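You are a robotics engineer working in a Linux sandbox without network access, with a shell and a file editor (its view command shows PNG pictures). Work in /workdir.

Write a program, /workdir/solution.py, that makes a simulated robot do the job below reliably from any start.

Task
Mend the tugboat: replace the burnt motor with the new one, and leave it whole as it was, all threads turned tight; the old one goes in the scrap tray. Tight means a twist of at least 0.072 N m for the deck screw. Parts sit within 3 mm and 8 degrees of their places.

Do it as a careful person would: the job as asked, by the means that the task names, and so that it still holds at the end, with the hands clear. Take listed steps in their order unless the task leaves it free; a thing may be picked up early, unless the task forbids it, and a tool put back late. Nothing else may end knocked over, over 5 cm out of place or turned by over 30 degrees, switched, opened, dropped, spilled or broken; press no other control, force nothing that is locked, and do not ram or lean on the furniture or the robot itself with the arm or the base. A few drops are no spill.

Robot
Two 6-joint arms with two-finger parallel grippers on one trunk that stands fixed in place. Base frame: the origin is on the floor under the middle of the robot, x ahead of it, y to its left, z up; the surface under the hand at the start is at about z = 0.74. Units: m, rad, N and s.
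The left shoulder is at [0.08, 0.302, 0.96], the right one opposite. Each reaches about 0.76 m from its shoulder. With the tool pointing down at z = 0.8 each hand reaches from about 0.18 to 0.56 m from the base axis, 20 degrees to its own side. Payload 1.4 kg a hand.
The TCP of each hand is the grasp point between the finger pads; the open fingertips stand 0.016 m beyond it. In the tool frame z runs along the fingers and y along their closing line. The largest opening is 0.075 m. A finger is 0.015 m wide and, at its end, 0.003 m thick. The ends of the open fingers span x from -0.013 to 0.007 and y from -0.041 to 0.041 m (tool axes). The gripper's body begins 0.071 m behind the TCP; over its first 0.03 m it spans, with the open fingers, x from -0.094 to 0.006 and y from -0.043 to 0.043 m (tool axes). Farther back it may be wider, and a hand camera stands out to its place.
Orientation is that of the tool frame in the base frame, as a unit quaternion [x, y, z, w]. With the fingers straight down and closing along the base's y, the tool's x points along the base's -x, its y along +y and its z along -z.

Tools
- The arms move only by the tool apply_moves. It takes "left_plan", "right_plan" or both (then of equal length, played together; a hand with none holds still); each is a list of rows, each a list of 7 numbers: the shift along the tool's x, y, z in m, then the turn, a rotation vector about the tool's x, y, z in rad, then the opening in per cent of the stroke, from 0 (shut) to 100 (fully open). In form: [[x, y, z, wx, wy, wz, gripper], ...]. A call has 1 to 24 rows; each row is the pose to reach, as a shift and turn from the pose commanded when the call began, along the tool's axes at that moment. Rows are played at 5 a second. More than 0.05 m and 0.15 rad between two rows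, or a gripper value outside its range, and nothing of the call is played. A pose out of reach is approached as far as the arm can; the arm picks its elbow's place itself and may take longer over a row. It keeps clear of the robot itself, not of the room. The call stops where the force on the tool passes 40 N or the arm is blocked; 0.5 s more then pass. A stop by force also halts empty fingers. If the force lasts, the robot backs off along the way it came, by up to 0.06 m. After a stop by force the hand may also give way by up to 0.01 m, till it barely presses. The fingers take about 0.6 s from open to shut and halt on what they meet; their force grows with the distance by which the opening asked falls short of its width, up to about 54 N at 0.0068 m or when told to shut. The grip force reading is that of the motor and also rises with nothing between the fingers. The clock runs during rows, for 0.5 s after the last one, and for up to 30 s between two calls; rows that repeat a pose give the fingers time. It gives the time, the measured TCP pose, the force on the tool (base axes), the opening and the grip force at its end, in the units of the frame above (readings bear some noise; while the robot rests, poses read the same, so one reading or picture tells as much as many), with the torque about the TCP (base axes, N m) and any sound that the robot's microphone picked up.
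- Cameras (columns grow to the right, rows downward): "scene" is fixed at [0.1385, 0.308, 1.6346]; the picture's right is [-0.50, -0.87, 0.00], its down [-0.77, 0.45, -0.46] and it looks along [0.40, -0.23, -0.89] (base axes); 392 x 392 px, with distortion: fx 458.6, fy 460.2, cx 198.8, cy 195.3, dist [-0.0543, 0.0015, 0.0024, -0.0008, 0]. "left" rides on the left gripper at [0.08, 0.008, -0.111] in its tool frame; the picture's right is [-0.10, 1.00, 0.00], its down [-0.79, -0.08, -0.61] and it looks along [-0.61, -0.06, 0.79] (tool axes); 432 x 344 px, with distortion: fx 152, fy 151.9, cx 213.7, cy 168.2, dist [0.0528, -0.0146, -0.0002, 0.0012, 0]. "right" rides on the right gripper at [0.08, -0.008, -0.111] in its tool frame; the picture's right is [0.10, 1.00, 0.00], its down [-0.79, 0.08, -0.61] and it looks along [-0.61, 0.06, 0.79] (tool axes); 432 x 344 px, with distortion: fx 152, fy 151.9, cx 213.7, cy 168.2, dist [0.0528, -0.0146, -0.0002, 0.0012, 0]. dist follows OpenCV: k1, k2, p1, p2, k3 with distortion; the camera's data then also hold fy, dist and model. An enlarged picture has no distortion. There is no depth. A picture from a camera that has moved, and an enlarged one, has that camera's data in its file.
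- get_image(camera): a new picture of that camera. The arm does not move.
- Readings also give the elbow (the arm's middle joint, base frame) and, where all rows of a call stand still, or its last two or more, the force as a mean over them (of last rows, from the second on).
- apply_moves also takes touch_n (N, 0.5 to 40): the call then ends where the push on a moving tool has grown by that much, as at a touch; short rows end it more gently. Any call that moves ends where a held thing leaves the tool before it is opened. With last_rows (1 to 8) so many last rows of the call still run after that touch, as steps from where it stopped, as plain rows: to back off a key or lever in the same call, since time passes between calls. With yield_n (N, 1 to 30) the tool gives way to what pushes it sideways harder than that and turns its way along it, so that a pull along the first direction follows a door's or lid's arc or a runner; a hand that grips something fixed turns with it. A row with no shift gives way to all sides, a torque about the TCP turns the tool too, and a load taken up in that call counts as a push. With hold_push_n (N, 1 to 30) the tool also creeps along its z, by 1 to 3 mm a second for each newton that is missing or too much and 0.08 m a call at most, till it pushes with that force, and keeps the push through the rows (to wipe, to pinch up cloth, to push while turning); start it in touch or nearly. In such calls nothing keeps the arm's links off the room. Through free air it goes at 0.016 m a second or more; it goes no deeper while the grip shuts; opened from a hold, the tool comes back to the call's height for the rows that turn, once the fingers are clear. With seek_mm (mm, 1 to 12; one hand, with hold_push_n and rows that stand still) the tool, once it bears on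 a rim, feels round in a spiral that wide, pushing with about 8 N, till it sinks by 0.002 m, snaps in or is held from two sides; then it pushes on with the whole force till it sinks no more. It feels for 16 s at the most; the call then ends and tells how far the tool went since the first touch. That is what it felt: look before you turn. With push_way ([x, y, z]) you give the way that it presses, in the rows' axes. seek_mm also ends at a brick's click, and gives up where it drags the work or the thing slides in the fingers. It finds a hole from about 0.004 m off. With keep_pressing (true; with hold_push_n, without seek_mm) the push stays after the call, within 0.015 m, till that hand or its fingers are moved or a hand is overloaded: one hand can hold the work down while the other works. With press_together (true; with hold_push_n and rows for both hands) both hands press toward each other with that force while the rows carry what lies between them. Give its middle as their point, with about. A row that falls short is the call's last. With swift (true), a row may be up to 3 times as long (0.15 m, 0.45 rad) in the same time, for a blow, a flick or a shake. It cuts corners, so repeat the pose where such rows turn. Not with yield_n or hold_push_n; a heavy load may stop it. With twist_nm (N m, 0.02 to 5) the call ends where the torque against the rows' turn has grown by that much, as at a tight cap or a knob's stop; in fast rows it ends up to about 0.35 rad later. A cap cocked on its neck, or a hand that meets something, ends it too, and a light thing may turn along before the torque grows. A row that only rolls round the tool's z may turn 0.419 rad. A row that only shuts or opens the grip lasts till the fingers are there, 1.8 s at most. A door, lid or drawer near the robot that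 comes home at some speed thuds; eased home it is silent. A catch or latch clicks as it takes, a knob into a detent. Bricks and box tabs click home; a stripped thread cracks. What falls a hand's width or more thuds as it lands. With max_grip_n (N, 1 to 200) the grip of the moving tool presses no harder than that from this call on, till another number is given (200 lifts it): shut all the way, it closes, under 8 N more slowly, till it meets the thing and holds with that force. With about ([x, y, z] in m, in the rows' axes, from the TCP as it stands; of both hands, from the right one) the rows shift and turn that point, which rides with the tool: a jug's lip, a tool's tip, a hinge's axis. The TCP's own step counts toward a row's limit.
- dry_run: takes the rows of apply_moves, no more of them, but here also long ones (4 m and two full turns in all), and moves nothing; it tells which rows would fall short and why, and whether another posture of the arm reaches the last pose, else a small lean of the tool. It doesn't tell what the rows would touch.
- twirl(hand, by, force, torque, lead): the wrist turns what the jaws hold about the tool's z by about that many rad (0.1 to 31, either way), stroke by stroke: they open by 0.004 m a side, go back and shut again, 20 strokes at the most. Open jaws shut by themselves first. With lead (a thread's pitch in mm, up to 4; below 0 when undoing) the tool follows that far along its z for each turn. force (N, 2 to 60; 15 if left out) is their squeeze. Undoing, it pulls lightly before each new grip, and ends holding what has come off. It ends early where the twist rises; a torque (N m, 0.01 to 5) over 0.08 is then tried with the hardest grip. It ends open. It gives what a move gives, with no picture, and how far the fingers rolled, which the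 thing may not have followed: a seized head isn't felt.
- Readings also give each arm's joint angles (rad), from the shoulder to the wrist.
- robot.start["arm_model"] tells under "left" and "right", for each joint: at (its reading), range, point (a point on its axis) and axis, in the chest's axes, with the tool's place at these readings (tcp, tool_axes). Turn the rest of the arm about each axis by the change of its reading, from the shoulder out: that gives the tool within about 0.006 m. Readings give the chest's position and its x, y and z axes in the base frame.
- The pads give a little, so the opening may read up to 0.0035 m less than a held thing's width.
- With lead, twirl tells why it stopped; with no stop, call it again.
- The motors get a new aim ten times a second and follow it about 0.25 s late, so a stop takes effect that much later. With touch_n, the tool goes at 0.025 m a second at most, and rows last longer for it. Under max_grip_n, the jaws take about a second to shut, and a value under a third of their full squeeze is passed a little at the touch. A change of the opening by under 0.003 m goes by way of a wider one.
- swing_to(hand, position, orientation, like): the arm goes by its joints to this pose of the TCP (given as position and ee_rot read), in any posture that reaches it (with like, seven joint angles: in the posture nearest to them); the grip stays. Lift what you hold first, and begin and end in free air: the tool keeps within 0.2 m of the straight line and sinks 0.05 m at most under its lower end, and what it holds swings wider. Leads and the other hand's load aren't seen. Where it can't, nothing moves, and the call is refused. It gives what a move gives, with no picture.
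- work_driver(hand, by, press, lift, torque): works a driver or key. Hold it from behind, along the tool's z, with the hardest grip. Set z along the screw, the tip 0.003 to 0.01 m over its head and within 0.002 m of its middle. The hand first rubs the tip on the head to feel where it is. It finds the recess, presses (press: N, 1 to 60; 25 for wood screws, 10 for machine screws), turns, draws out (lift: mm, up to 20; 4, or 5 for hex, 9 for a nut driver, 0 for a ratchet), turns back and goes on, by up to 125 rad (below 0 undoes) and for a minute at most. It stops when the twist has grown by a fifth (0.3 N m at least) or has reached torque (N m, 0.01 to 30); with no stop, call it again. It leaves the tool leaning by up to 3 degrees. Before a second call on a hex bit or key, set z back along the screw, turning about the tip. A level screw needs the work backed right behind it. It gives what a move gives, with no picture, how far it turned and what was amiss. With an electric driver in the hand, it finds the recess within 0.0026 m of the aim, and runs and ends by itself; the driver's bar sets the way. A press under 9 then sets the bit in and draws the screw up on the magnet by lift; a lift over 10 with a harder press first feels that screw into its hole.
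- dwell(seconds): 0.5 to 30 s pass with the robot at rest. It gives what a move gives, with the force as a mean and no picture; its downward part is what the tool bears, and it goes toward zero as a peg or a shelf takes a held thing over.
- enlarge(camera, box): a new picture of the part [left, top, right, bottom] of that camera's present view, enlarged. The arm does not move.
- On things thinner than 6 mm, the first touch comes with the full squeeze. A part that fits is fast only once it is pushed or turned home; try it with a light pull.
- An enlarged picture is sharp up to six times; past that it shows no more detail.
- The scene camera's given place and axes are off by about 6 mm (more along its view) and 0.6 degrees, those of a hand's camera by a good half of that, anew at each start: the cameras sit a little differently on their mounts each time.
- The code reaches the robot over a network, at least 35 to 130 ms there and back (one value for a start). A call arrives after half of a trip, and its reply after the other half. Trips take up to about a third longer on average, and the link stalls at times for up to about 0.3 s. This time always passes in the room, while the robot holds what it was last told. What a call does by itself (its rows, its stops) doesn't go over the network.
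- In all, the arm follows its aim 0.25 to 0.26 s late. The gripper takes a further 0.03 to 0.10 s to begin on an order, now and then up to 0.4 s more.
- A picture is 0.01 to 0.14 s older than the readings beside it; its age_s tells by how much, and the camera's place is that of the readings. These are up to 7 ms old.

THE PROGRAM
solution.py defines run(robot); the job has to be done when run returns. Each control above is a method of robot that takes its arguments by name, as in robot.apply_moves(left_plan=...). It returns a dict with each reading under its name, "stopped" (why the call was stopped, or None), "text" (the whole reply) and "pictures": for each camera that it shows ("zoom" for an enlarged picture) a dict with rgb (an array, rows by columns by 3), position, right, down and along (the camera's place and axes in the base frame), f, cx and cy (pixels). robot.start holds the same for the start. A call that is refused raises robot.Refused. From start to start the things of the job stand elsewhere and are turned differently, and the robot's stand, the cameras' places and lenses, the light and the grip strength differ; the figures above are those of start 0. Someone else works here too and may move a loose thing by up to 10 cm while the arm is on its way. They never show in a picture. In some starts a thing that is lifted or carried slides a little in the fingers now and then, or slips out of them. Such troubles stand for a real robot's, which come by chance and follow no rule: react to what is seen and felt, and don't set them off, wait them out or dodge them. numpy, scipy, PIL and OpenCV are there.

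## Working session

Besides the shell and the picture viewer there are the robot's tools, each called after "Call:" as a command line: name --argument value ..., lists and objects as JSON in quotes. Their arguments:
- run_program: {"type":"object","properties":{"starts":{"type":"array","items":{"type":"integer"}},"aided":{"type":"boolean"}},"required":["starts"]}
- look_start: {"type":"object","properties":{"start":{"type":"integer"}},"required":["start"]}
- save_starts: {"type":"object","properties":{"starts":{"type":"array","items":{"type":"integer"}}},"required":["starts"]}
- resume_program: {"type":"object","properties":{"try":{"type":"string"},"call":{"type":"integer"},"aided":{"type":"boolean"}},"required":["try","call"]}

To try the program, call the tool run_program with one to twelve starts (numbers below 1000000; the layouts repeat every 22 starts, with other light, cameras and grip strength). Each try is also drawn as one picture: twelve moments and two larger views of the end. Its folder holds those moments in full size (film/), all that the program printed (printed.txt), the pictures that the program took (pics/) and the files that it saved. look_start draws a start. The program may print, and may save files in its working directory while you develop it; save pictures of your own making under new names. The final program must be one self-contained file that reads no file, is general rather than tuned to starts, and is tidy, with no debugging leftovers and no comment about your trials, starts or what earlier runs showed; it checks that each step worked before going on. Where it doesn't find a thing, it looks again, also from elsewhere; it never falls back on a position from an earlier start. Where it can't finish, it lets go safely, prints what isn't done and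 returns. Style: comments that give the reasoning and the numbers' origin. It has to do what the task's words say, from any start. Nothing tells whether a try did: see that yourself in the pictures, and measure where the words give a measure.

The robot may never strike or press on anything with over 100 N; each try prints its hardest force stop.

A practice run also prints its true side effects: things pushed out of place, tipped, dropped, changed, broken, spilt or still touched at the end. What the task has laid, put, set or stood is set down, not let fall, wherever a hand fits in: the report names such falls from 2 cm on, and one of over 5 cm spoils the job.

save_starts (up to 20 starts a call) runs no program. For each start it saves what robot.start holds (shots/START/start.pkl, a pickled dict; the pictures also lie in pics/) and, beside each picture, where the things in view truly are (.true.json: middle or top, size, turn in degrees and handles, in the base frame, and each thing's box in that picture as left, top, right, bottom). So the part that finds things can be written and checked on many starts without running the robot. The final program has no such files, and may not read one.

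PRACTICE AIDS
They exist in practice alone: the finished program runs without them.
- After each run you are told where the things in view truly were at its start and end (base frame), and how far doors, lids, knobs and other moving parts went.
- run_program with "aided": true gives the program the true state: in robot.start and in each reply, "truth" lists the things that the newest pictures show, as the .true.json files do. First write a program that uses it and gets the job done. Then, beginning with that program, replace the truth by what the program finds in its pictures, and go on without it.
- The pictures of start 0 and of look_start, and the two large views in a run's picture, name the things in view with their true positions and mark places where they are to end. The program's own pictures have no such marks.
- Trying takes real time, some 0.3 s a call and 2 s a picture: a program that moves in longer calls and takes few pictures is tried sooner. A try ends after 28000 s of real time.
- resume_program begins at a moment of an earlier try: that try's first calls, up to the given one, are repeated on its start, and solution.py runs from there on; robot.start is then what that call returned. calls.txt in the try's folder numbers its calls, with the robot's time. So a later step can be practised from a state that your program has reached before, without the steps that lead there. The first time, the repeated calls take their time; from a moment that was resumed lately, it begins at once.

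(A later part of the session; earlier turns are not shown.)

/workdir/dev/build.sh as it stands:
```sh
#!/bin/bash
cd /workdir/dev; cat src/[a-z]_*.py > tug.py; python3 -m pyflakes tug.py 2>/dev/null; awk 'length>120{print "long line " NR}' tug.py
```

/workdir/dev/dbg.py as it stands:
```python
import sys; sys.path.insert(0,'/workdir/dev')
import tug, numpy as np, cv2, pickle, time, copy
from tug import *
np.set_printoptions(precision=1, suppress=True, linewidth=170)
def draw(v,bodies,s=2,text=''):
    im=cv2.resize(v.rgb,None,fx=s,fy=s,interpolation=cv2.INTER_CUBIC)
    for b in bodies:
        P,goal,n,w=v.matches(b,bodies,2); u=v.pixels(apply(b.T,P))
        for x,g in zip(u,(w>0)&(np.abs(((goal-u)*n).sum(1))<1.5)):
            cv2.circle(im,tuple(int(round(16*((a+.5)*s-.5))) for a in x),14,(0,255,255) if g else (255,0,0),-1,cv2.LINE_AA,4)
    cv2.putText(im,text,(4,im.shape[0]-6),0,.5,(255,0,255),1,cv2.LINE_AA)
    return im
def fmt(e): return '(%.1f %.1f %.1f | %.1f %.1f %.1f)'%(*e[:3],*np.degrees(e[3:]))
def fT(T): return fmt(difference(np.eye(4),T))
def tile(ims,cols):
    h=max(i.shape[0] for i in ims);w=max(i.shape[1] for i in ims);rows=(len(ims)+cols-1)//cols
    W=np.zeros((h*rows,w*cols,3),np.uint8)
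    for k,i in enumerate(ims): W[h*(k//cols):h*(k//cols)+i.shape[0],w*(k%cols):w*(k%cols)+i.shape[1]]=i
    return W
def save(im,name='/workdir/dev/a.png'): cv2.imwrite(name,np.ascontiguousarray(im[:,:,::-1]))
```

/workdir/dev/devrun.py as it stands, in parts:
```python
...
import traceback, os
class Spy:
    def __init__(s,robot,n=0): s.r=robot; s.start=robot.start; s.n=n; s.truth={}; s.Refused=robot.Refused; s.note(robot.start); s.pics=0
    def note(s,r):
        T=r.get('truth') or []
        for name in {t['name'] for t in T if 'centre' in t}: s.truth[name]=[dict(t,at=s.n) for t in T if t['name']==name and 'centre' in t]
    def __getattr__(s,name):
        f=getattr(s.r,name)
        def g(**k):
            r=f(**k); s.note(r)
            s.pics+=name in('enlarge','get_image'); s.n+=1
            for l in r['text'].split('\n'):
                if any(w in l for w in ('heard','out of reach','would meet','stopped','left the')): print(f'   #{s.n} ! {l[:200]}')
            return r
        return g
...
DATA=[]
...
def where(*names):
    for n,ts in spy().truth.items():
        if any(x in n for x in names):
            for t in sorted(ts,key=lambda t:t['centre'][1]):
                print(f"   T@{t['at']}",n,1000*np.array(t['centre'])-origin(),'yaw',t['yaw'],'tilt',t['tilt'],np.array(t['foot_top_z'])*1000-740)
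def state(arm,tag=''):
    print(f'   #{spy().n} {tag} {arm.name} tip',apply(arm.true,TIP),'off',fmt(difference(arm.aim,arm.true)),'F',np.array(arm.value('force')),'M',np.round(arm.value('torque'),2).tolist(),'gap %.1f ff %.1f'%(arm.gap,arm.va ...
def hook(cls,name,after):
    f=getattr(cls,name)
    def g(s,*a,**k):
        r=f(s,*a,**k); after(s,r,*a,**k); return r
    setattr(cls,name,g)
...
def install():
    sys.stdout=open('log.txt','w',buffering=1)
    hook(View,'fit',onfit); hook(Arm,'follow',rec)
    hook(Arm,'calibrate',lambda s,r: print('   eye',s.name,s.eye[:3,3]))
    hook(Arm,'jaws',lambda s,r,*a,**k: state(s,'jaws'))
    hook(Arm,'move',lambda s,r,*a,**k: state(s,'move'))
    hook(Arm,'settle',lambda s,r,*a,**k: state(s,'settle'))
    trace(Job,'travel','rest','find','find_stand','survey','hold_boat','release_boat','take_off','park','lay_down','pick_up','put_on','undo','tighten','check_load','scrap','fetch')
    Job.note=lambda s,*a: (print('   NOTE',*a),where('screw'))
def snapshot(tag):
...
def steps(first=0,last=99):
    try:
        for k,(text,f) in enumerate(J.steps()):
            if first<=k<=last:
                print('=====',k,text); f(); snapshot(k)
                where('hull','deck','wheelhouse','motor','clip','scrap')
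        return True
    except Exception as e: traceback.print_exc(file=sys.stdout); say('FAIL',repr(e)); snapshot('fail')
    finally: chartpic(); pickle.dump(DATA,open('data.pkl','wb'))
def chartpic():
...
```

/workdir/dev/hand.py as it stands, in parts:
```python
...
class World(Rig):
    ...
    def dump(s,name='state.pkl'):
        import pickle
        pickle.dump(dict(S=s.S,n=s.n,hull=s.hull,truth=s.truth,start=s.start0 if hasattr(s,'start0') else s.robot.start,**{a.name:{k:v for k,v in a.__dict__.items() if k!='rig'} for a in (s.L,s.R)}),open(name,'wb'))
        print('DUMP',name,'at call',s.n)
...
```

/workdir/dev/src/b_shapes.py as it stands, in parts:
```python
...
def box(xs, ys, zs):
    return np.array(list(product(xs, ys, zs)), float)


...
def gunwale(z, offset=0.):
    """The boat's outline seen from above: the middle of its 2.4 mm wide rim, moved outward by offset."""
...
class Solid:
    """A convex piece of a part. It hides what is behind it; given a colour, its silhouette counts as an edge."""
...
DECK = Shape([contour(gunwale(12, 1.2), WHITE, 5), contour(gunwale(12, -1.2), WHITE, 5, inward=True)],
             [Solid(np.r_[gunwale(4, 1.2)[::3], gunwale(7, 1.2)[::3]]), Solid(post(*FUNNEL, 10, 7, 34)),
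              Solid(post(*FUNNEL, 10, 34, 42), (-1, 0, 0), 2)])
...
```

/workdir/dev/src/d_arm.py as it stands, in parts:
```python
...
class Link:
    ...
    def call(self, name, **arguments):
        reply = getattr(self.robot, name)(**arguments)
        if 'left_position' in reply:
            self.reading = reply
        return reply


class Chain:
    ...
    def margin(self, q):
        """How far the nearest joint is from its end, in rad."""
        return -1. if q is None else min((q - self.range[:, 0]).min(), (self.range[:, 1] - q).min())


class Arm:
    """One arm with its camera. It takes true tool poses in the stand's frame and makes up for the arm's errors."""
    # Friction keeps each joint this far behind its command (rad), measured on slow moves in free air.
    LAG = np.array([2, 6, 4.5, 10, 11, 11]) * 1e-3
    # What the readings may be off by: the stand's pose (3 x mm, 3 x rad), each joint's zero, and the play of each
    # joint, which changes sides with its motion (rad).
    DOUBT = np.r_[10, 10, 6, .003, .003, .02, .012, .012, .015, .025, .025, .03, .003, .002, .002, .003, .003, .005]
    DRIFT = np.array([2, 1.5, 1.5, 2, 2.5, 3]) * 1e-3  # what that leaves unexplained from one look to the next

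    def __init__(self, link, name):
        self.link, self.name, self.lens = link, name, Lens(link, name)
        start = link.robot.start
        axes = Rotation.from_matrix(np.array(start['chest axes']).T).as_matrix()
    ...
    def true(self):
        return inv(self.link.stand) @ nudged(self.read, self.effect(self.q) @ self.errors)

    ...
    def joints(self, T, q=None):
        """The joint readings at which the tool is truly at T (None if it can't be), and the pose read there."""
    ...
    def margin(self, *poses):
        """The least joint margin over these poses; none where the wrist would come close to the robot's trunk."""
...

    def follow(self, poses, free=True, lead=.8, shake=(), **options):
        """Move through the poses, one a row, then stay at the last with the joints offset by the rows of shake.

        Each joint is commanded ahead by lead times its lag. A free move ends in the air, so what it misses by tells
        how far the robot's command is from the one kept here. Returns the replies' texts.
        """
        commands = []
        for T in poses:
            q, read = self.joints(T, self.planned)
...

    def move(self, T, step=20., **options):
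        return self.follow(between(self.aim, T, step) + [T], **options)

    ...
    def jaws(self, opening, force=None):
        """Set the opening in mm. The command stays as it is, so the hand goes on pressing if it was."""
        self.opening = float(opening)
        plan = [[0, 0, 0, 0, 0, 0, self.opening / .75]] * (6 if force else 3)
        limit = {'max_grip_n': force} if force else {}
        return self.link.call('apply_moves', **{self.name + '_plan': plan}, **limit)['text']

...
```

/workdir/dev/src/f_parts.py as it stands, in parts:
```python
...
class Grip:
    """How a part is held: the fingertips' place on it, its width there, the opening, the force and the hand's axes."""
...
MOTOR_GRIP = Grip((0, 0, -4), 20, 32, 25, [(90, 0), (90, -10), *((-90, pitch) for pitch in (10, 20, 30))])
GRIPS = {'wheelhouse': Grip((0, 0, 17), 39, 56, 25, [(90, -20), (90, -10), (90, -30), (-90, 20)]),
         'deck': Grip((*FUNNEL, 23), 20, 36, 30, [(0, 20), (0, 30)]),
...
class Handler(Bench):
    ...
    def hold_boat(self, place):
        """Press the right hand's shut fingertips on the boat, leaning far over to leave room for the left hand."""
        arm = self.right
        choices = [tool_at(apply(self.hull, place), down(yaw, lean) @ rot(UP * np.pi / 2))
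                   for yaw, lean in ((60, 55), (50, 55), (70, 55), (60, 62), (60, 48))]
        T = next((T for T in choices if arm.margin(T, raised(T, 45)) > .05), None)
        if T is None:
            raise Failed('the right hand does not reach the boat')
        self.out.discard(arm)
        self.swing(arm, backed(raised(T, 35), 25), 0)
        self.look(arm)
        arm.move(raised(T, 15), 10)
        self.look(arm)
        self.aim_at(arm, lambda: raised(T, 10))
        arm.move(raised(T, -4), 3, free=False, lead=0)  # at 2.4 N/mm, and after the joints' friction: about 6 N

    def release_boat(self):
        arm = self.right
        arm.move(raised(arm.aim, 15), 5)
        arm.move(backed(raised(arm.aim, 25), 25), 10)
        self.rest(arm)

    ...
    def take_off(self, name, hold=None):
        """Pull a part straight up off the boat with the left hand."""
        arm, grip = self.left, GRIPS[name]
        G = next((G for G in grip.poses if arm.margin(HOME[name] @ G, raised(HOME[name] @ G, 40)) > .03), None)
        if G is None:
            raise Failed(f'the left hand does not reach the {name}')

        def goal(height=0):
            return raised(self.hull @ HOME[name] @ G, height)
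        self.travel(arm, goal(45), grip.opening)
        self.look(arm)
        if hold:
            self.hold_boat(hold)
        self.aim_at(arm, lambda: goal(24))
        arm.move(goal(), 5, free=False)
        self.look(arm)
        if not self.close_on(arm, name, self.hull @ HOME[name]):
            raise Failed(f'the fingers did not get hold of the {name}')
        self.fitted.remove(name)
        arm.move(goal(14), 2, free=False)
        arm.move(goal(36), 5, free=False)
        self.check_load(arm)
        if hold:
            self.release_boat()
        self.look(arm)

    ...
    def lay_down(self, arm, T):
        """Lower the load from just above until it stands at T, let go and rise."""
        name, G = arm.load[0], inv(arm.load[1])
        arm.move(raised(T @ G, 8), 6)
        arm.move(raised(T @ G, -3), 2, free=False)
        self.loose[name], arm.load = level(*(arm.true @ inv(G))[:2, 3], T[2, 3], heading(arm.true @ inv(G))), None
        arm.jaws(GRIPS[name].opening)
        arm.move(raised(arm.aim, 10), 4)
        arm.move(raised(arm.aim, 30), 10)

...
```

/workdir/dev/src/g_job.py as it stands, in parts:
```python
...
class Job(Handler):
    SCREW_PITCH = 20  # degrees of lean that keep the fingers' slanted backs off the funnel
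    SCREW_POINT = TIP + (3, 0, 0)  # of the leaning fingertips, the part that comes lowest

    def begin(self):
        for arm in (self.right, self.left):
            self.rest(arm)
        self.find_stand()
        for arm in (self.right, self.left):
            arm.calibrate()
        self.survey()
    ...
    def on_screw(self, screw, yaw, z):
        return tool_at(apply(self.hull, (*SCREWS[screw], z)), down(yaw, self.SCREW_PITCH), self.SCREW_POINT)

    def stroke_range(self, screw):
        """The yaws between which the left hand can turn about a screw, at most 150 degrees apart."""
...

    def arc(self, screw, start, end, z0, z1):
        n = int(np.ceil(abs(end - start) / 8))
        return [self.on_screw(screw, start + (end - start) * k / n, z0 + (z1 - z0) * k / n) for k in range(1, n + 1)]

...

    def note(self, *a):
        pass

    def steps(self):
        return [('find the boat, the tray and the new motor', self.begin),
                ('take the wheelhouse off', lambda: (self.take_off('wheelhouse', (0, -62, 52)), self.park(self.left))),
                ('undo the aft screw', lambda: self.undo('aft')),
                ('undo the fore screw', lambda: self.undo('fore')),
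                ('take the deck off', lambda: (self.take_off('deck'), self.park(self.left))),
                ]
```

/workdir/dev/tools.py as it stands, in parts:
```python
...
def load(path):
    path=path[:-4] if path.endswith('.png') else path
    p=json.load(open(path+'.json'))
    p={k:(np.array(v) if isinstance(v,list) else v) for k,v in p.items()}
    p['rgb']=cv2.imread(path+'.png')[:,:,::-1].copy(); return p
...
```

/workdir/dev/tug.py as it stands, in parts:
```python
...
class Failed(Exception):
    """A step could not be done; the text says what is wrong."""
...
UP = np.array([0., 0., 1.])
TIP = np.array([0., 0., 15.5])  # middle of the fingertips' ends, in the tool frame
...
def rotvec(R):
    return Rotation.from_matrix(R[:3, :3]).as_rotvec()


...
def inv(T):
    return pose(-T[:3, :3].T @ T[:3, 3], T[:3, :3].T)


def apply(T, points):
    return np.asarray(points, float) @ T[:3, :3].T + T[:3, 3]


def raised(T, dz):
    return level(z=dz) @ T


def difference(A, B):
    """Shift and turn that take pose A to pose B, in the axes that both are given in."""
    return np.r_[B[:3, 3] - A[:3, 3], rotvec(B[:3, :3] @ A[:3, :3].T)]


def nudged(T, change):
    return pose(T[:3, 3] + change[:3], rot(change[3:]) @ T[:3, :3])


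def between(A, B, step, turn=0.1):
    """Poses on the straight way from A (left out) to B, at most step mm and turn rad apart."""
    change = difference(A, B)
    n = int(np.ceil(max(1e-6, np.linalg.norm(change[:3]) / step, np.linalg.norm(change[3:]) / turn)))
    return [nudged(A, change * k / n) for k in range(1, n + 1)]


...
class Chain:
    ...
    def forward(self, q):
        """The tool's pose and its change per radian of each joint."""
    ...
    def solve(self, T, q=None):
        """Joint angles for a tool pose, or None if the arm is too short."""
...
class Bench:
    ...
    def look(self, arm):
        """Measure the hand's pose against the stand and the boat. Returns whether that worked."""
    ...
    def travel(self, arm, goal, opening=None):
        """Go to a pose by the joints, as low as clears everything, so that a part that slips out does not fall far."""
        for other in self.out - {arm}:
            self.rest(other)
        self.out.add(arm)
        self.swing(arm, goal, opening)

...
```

View /workdir/runs/025_start0/film.png

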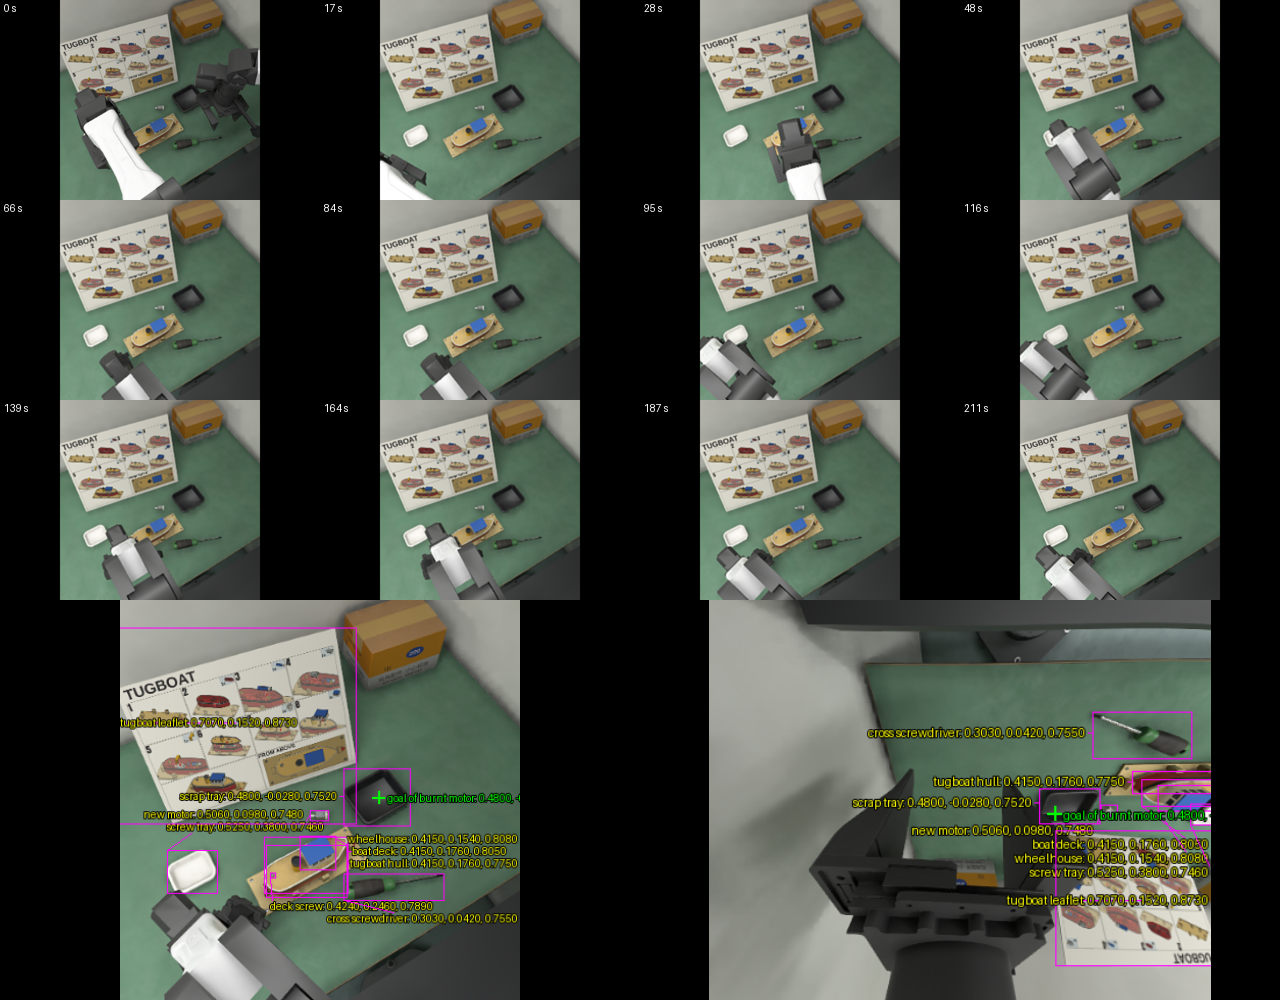

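```bash
cd /workdir/dev; cat > t.py <<'E'
from dbg import *
np.set_printoptions(precision=2)
D=pickle.load(open('/workdir/runs/025_start0/k.pkl','rb'))
keep=list(range(0,8))+list(range(17,29))+[35,36,37]
X=[];Y=[]
for i in keep:
    ch,cmd,read,q,F,M=D[i]
    J=ch.forward(q)[1]; dq=ch.solve(cmd,q)-ch.solve(read,q)
    tau=-J.T@np.r_[np.array(F)/1000,M]
    X.append(dq);Y.append(tau); print(i,(dq*1000).round(0),tau)
X=np.array(X);Y=np.array(Y)
for j in range(6):
    k,b=np.polyfit(X[:,j],Y[:,j],1); print(j,k,b,np.corrcoef(X[:,j],Y[:,j])[0,1],(Y[:,j]**2).sum()/(X[:,j]*Y[:,j]).sum())
E
python3 t.py
```

```text
0 [-2.  0. -1.  0. -2. -0.] [-0.06  0.32  0.48  0.23  0.06  0.02]
1 [ -0.   5.   1. -12.  -3.  -0.] [-0.02  1.85  0.35 -0.69 -0.11  0.01]
2 [ -0.  13.   2. -20.  -3.  -0.] [-0.11  3.34  0.84 -1.04 -0.04  0.03]
3 [  0.  18.   6. -33.  -4.   2.] [-0.36  6.5   3.23 -0.74  0.07  0.01]
4 [  1.  17.   2. -49.  -4.   1.] [ 0.07  5.71  2.07 -1.3  -0.16  0.09]
5 [ -1.  14.  12. -29.  -0.  -2.] [-0.34  6.21  4.22  0.02 -0.03  0.03]
6 [ -3.  18.   5. -37.  16. -16.] [-0.71  5.82  2.66 -0.85  0.34 -0.13]
7 [  4.  15.  10. -37. -16.   9.] [ 0.31  6.68  4.09 -0.18 -0.33  0.12]
17 [ 0.  0.  1. -1.  1. -0.] [-0.15 -0.33 -0.4  -0.1  -0.01  0.03]
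18 [  4.  10.   2. -21.  12.   0.] [ 0.43  2.64  0.6  -1.04  0.23 -0.09]
19 [  5.  16.   8. -37.  15.  -3.] [ 1.75  6.38  3.29 -0.95  0.45 -0.09]
20 [  8.  20.  16. -67.  19.  -7.] [ 2.64  8.64  4.46 -1.21  0.47 -0.07]
21 [  9.  26.  14. -82.  24. -11.] [ 3.72 10.05  6.11 -0.68  0.37  0.01]
22 [  7.  15.   4. -49.   8. -14.] [ 2.35  5.3   2.79 -0.7   0.04  0.01]
23 [  4.  17.   9. -25.  23. -22.] [ 2.3   6.53  4.67  0.13  0.33 -0.1 ]
24 [  3.   9.  10. -41.  34. -22.] [ 0.75  3.26  0.44 -1.55  0.51 -0.25]
25 [ 12.  15.  13. -46.   1.  -0.] [ 2.98  6.51  4.11 -0.27 -0.1   0.1 ]
26 [ 1.  0.  1. -2.  2.  2.] [-0.23  0.13  0.32  0.17  0.12 -0.03]
27 [ -2.  14.   6. -30.  -5.  -1.] [-0.86  5.4   2.88 -0.08  0.   -0.01]
28 [ -4.  16.  13. -55.  -8.  -1.] [-1.18  7.55  2.26 -1.25 -0.08 -0.  ]
35 [-0. -0.  3. -2.  1. -1.] [-0.3  -0.49 -1.21 -0.62  0.13 -0.08]
36 [  4.  16.   9. -41.  11.  -3.] [ 0.86  6.    2.41 -0.59  0.44 -0.09]
37 [  9.  19.  16. -65.  21.  -3.] [ 1.16  8.32  3.16 -0.81  0.66 -0.  ]
0 285.4458628679618 -0.07327991442204901 0.9033926385347478 326.40044308588955
1 409.03213008210867 -0.3509922803881208 0.9679247878402123 394.7401467617139
2 266.23701833745974 0.44589807074591153 0.7515943443562743 371.5795362954324
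3 11.697766510527403 -0.2151151910682023 0.5042656979352879 23.90092483486331
4 18.54387312229151 0.029937723427387798 0.8945164268169661 23.217394188862922
5 7.309214983217285 0.007573043384793495 0.685014804844303 13.846966099876308
```

```bash
cd /workdir/dev; python3 - <<'E'
s=open('src/d_arm.py').read()
a=s.index("    def follow(self"); b=s.index("    def move(self")
s=s[:a]+'''    def follow(self, poses, push=0., free=True, lead=.8, shake=(), **options):
        """Move through the poses, one a row, then stay at the last with the joints offset by the rows of shake.

        Each joint is commanded ahead by lead times its lag, and by as much as it yields when the fingertips press
        down with push N (one number, or one for each pose). A free move ends in the air, so what it misses by tells
        how far the robot's command is from the one kept here. Returns the replies' texts.
        """
        commands = []
        for T, force in zip(poses, np.broadcast_to(push, len(poses))):
            q, read = self.joints(T, self.planned)
            if self.chain.margin(q) < 0:
                raise Failed(f'the {self.name} arm does not reach')
            self.sides = np.clip(self.sides + 4 * (q - self.planned) / self.LAG, -1, 1)
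            self.planned, self.aim, J = q, T, self.chain.forward(q)[1]
            torques = J.T @ np.r_[-UP, np.cross(read[:3, :3] @ TIP, -UP)] * force / 1000
            commands.append(nudged(read, J @ (lead * self.sides * self.LAG + torques / self.STIFFNESS)))
        commands += [nudged(read, J @ offset) for offset in shake]
        rows, size = [], 2.5 if options.get('swift') else 1
        for command in commands:  # a row may step 50 mm and 0.15 rad
            rows += between(rows[-1] if rows else self.command, command, 48 * size, .147 * size)
        text = ''
        for k in range(0, len(rows), 24):
            steps = [inv(self.command) @ T for T in rows[k:k + 24]]
            plan = [[*(T[:3, 3] / 1000).tolist(), *rotvec(T).tolist(), self.opening / .75] for T in steps]
            reply = self.link.call('apply_moves', **{self.name + '_plan': plan}, **options)
            text += reply['text'] + '\\n'
            if reply['stopped'] or 'out of reach' in reply['text']:
                self.command, self.planned, self.aim, self.lost = self.read, self.q, self.true, True
                return text + 'cut short'
            self.command = rows[k:k + 24][-1]
        if free and not np.any(push):
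            trust = .9 if self.lost else .6 if len(shake) else .2
            self.command, self.lost = nudged(self.command, trust * difference(read, self.read)), False
        return text

    def press(self, force, start=0.):
        """Press down (below 0: pull up) with about this force in N, from the height at which the tool now is."""
        T = raised(self.aim, (apply(self.true, TIP) - apply(self.aim, TIP))[2])
        forces = np.linspace(start, force, 2 + int(abs(force - start) / 3))[1:]
        return self.follow([T] * len(forces), forces, free=False, lead=0)

'''+s[b:]
s=s.replace('''    # What the readings may be off by''','''    STIFFNESS = np.array([320, 380, 350, 20, 20, 10])  # N m/rad, measured by pressing on the table
    # What the readings may be off by''')
s=s.replace("* (6 if force else 3)","* (3 if force else 2)")
open('src/d_arm.py','w').write(s)
s=open('devrun.py').read()
s=s.replace("            r=f(**k); s.note(r)\n","            t=time.time(); r=f(**k); s.note(r); TIMES.append((name,len(k.get('left_plan') or k.get('right_plan') or ()),time.time()-t,r.get('clock'),list(r.get('pictures') or ())))\n")
s=s.replace("class Spy:","TIMES=[]\nclass Spy:")
s=s.replace("pickle.dump(DATA,open('data.pkl','wb'))","pickle.dump(TIMES,open('times.pkl','wb'))")
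s=s.replace("; hook(Arm,'follow',rec)","; hook(Arm,'press',lambda s,r,*a,**k: state(s,f'press{a}'))")
s=s.replace("where('screw'))","where('deck screw'))")
open('devrun.py','w').write(s)
s=open('src/g_job.py').read()
a=s.index("    def arc(self"); b=s.index("    def note(self")
s=s[:a]+'''    def arc(self, screw, start, end, z, step=8.):
        return [self.on_screw(screw, yaw, z) for yaw in np.linspace(start, end, 1 + int(np.ceil(abs(end - start) / step)))[1:]]

    def stroke(self, screw, start, end, z, force, push):
        """From above the screw: go down round its head, grip, turn while pressing down, and let go.

        Returns the angle by which the fingers turned while they held it.
        """
        arm = self.left
        arm.follow([self.on_screw(screw, start, z + dz) for dz in (6, 3, 1, 0, 0)], free=False)
        arm.jaws(0, force)
        before, turned = arm.true, 0
        self.note('shut', screw)
        if arm.gap > 6:
            z = min(z + 1, apply(before, self.SCREW_POINT)[2])
            arm.follow(self.arc(screw, start, end, z), push, free=False)
            turned = np.degrees(difference(before, arm.true)[5])
            self.note('turned', screw, turned)
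        arm.jaws(self.SCREW_OPENING)
        return turned

    def hop(self, screw, start, end):
        """Lift the open fingers clear of the head and turn them back."""
        poses = [self.on_screw(screw, start, z) for z in (58, 64, 66)] + self.arc(screw, start, end, 66, 19)
        self.left.follow(poses + [self.on_screw(screw, end, 63)], swift=True)

    def undo(self, screw):
        arm = self.left
        start, end = self.stroke_range(screw)
        self.travel(arm, self.on_screw(screw, end, 95), self.SCREW_OPENING)
        self.look(arm)
        arm.move(self.on_screw(screw, end, 68), 10)
        self.look(arm)
        turned, yaw = 0, end
        for count in range(20):
            self.hop(screw, yaw, start)
            if count % 4 == 0 or turned > 1500:
                self.look(arm)
            yaw = min(end, start + 1900 - turned + 10)
            turned += self.stroke(screw, start, yaw, 53, 25, 5)
            self.note('total', turned)
            if turned > 1900:
                break
        arm.move(raised(arm.aim, 14), 4)

'''+s[b:]
s=s.replace("    SCREW_POINT =","    SCREW_OPENING = 20  # clear of the 8 mm head and of the deck's rim, 15 mm from the aft screw\n    SCREW_POINT =")
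open('src/g_job.py','w').write(s)
s=open('src/f_parts.py').read()
s=s.replace("""        arm.move(raised(T, -4), 3, free=False, lead=0)  # at 2.4 N/mm, and after the joints' friction: about 6 N
""","""        arm.move(raised(T, -2), 3, free=False)
        arm.press(8)
        arm.press(18, 8)
""")
s=s.replace("""        arm.move(raised(arm.aim, 15), 5)
        arm.move(backed""","""        arm.press(0, 18)
        arm.move(raised(arm.aim, 15), 5)
        arm.move(backed""")
s=s.replace("""        arm.move(goal(14), 2, free=False)
        arm.move(goal(36), 5, free=False)
""","""        if hold:
            for force in (8, 12, 16, 20):
                if 'pop' in arm.press(-force, 4 - force):
                    break
            else:
                raise Failed(f'the {name} does not come off')
        arm.move(goal(14), 3, free=False)
        arm.move(goal(36), 6, free=False)
""")
s=s.replace("Grip((0, 0, 17), 39, 56, 25,","Grip((0, -10, 17), 39, 54, 30,")
s=s.replace("""        arm.move(raised(T @ G, -3), 2, free=False)
""","""        arm.move(raised(T @ G, 0), 2, free=False)
        for _ in range(5):
            before = arm.true[2, 3]
            arm.press(5, 5)
            if before - arm.true[2, 3] < .4:
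                break
""")
open('src/f_parts.py','w').write(s)
s=open('src/b_shapes.py').read()
s=s.replace("[Solid(np.r_[gunwale(4, 1.2)[::3], gunwale(7, 1.2)[::3]]),","[Solid(np.r_[gunwale(4, 1.2)[::3], gunwale(7, 1.2)[::3]]), Solid(box((-20, 20), (-50, 50), (0, 4))),")
open('src/b_shapes.py','w').write(s)
s=open('src/g_job.py').read()
s=s.replace("(0, -62, 52)","(0, -57, 52)")
open('src/g_job.py','w').write(s)
s=open('devrun.py').read()
s=s.replace("    Job.note=lambda s,*a: (print('   NOTE',*a),where('deck screw'))","    Job.note=lambda s,*a: (print('   NOTE',*a),where('deck screw')) if a[0]=='total' else state(s.left,str(a))")
open('devrun.py','w').write(s)
E
./build.sh
cat > /workdir/solution.py <<'E'
import sys; sys.path.insert(0,'/workdir/dev')
import devrun as D
def run(robot):
    D.start(robot); D.steps(0,4)
E
```

```text
long line 250
long line 1176
```

Call:
run_program --starts '[0,3,6,16]' --aided true

```text
start 0: the program ran to its end; ended at 143 s after 67 calls; force stops 0; side effects: tug deck is still touched; picture: runs/026_start0/film.png
truly, at the start (base frame, m): tugboat hull middle [0.415, 0.176, 0.775], turned -90.0 degrees; new motor middle [0.506, 0.098, 0.748], turned 62.0 degrees; boat deck middle [0.415, 0.176, 0.805], turned -90.0 degrees; wheelhouse middle [0.415, 0.154, 0.808], turned -90.0 degrees; scrap tray top [0.48, -0.028, 0.744], turned -88.0 degrees; cross screwdriver middle [0.303, 0.042, 0.755], turned -109.0 degrees; screw tray middle [0.525, 0.38, 0.746], turned -90.0 degrees; scrap tray middle [0.48, -0.028, 0.752], turned -88.0 degrees; tugboat leaflet middle [0.707, 0.152, 0.873], turned -99.0 degrees
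truly, at the end (base frame, m): tugboat hull middle [0.416, 0.177, 0.775], turned -89.0 degrees; new motor middle [0.506, 0.098, 0.748], turned 62.0 degrees; boat deck middle [0.416, 0.177, 0.805], turned -89.0 degrees; deck screw middle [0.423, 0.247, 0.789], turned -89.0 degrees; wheelhouse middle [0.417, 0.155, 0.808], turned -89.0 degrees; scrap tray top [0.48, -0.028, 0.744], turned -88.0 degrees; cross screwdriver middle [0.303, 0.042, 0.755], turned -109.0 degrees; scrap tray middle [0.48, -0.028, 0.752], turned -88.0 degrees; screw tray middle [0.525, 0.38, 0.746], turned -90.0 degrees; tugboat leaflet middle [0.707, 0.152, 0.873], turned -99.0 degrees
SNAP 0 at call 26 pics 19 clock 17.6
FAIL Failed('the left hand does not come to rest where it should')
SNAP fail at call 67 pics 28 clock 143.4

start 3: the program ran to its end; ended at 515 s after 235 calls; force stops 0; side effects: none; picture: runs/026_start3/film.png
truly, at the start (base frame, m): tugboat hull middle [0.465, 0.026, 0.775], turned -90.0 degrees; new motor middle [0.589, -0.247, 0.748], turned 83.0 degrees; boat deck middle [0.465, 0.026, 0.805], turned -90.0 degrees; wheelhouse middle [0.465, 0.004, 0.808], turned -90.0 degrees; scrap tray top [0.457, -0.22, 0.744], turned 42.0 degrees; cross screwdriver middle [0.315, -0.195, 0.755], turned -107.0 degrees; scrap tray middle [0.457, -0.22, 0.752], turned 42.0 degrees
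truly, at the end (base frame, m): tugboat hull middle [0.464, 0.027, 0.775], turned -90.0 degrees; new motor middle [0.589, -0.247, 0.748], turned 83.0 degrees; boat deck middle [0.464, 0.027, 0.805], turned -91.0 degrees; deck screw middle [0.473, 0.097, 0.793], turned -16.0 degrees; deck screw middle [0.458, -0.009, 0.793], turned 32.0 degrees; wheelhouse middle [0.369, 0.072, 0.756], turned -90.0 degrees; scrap tray top [0.457, -0.22, 0.744], turned 42.0 degrees; screw tray middle [0.575, 0.23, 0.746], turned -90.0 degrees; cross screwdriver middle [0.315, -0.195, 0.755], turned -107.0 degrees; scrap tray middle [0.457, -0.22, 0.752], turned 42.0 degrees; tugboat leaflet middle [0.766, 0.086, 0.873], turned -101.0 degrees
SNAP 0 at call 20 pics 14 clock 16.5
SNAP 1 at call 74 pics 28 clock 136.2
SNAP 2 at call 154 pics 35 clock 326.9
SNAP 3 at call 229 pics 42 clock 497.4
FAIL Failed('the left hand does not come to rest where it should')
SNAP fail at call 235 pics 43 clock 515.3

start 6: the program ran to its end; ended at 567 s after 259 calls; force stops 0; side effects: none; picture: runs/026_start6/film.png
truly, at the start (base frame, m): tugboat hull middle [0.565, 0.176, 0.775], turned -90.0 degrees; new motor middle [0.481, 0.088, 0.748], turned -73.0 degrees; boat deck middle [0.565, 0.176, 0.805], turned -90.0 degrees; wheelhouse middle [0.565, 0.154, 0.808], turned -90.0 degrees; scrap tray top [0.555, -0.072, 0.744], turned -87.0 degrees; cross screwdriver middle [0.423, -0.049, 0.755], turned -110.0 degrees; scrap tray middle [0.555, -0.072, 0.752], turned -87.0 degrees
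truly, at the end (base frame, m): tugboat hull middle [0.565, 0.175, 0.775], turned -89.0 degrees; new motor middle [0.481, 0.088, 0.748], turned -73.0 degrees; boat deck middle [0.494, 0.373, 0.761], turned -91.0 degrees; blue cell middle [0.581, 0.157, 0.769], turned -89.0 degrees; motor clip middle [0.564, 0.205, 0.773], turned -89.0 degrees; deck screw middle [0.503, 0.443, 0.746], turned 32.0 degrees; deck screw middle [0.488, 0.337, 0.745], turned 29.0 degrees; wheelhouse middle [0.469, 0.22, 0.756], turned -90.0 degrees; burnt motor middle [0.564, 0.209, 0.772], turned 91.0 degrees; scrap tray top [0.555, -0.072, 0.744], turned -87.0 degrees; screw tray middle [0.675, 0.38, 0.746], turned -90.0 degrees; cross screwdriver middle [0.423, -0.049, 0.755], turned -110.0 degrees; tugboat leaflet middle [0.853, 0.229, 0.873], turned -96.0 degrees; scrap tray middle [0.555, -0.072, 0.752], turned -87.0 degrees
SNAP 0 at call 21 pics 15 clock 17.6
SNAP 1 at call 79 pics 30 clock 151.0
SNAP 2 at call 154 pics 37 clock 330.2
SNAP 3 at call 229 pics 44 clock 510.8
SNAP 4 at call 259 pics 54 clock 567.2

start 16: the program ran to its end; ended at 50 s after 35 calls; force stops 0; side effects: none; picture: runs/026_start16/film.png
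truly, at the start (base frame, m): tugboat hull middle [0.465, 0.176, 0.775], turned -90.0 degrees; new motor middle [0.434, -0.011, 0.748], turned 18.0 degrees; boat deck middle [0.465, 0.176, 0.805], turned -90.0 degrees; wheelhouse middle [0.465, 0.154, 0.808], turned -90.0 degrees; scrap tray top [0.625, -0.084, 0.744], turned 24.0 degrees; cross screwdriver middle [0.31, -0.082, 0.755], turned -85.0 degrees; screw tray middle [0.575, 0.38, 0.746], turned -90.0 degrees; scrap tray middle [0.625, -0.084, 0.752], turned 24.0 degrees
truly, at the end (base frame, m): tugboat hull middle [0.465, 0.176, 0.775], turned -90.0 degrees; new motor middle [0.434, -0.011, 0.748], turned 18.0 degrees; boat deck middle [0.465, 0.176, 0.805], turned -90.0 degrees; wheelhouse middle [0.465, 0.154, 0.808], turned -90.0 degrees; cross screwdriver middle [0.31, -0.082, 0.755], turned -85.0 degrees; screw tray middle [0.575, 0.38, 0.746], turned -90.0 degrees
FAIL Failed('the boat is not to be seen')
SNAP fail at call 35 pics 27 clock 46.3
```

```bash
cd /workdir; ls; ls dev dev/src; wc -l dev/src/*.py; ls runs | tail -20
```

```text
dev
pics
runs
shots
solution.py
start0
dev:
__pycache__
a.png
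build.sh
dbg.py
devrun.py
fin.pkl
hand.py
lib.py
m0.png
m1.png
models.py
mont.py
offline.py
plan_test.py
reach.py
shape.py
src
t.py
tools.py
tug.py
vis.py

dev/src:
a_geometry.py
b_shapes.py
c_vision.py
d_arm.py
e_bench.py
f_parts.py
g_job.py
  106 dev/src/a_geometry.py
  157 dev/src/b_shapes.py
  207 dev/src/c_vision.py
  280 dev/src/d_arm.py
  233 dev/src/e_bench.py
  161 dev/src/f_parts.py
   85 dev/src/g_job.py
 1229 total
016_start0
017_start0
018_start0
018_start6
019_start0
019_start6
020_start0
021_start0
022_start0
022_start16
022_start3
022_start6
023_start0
023_start16
024_start0
025_start0
026_start0
026_start16
026_start3
026_start6
```

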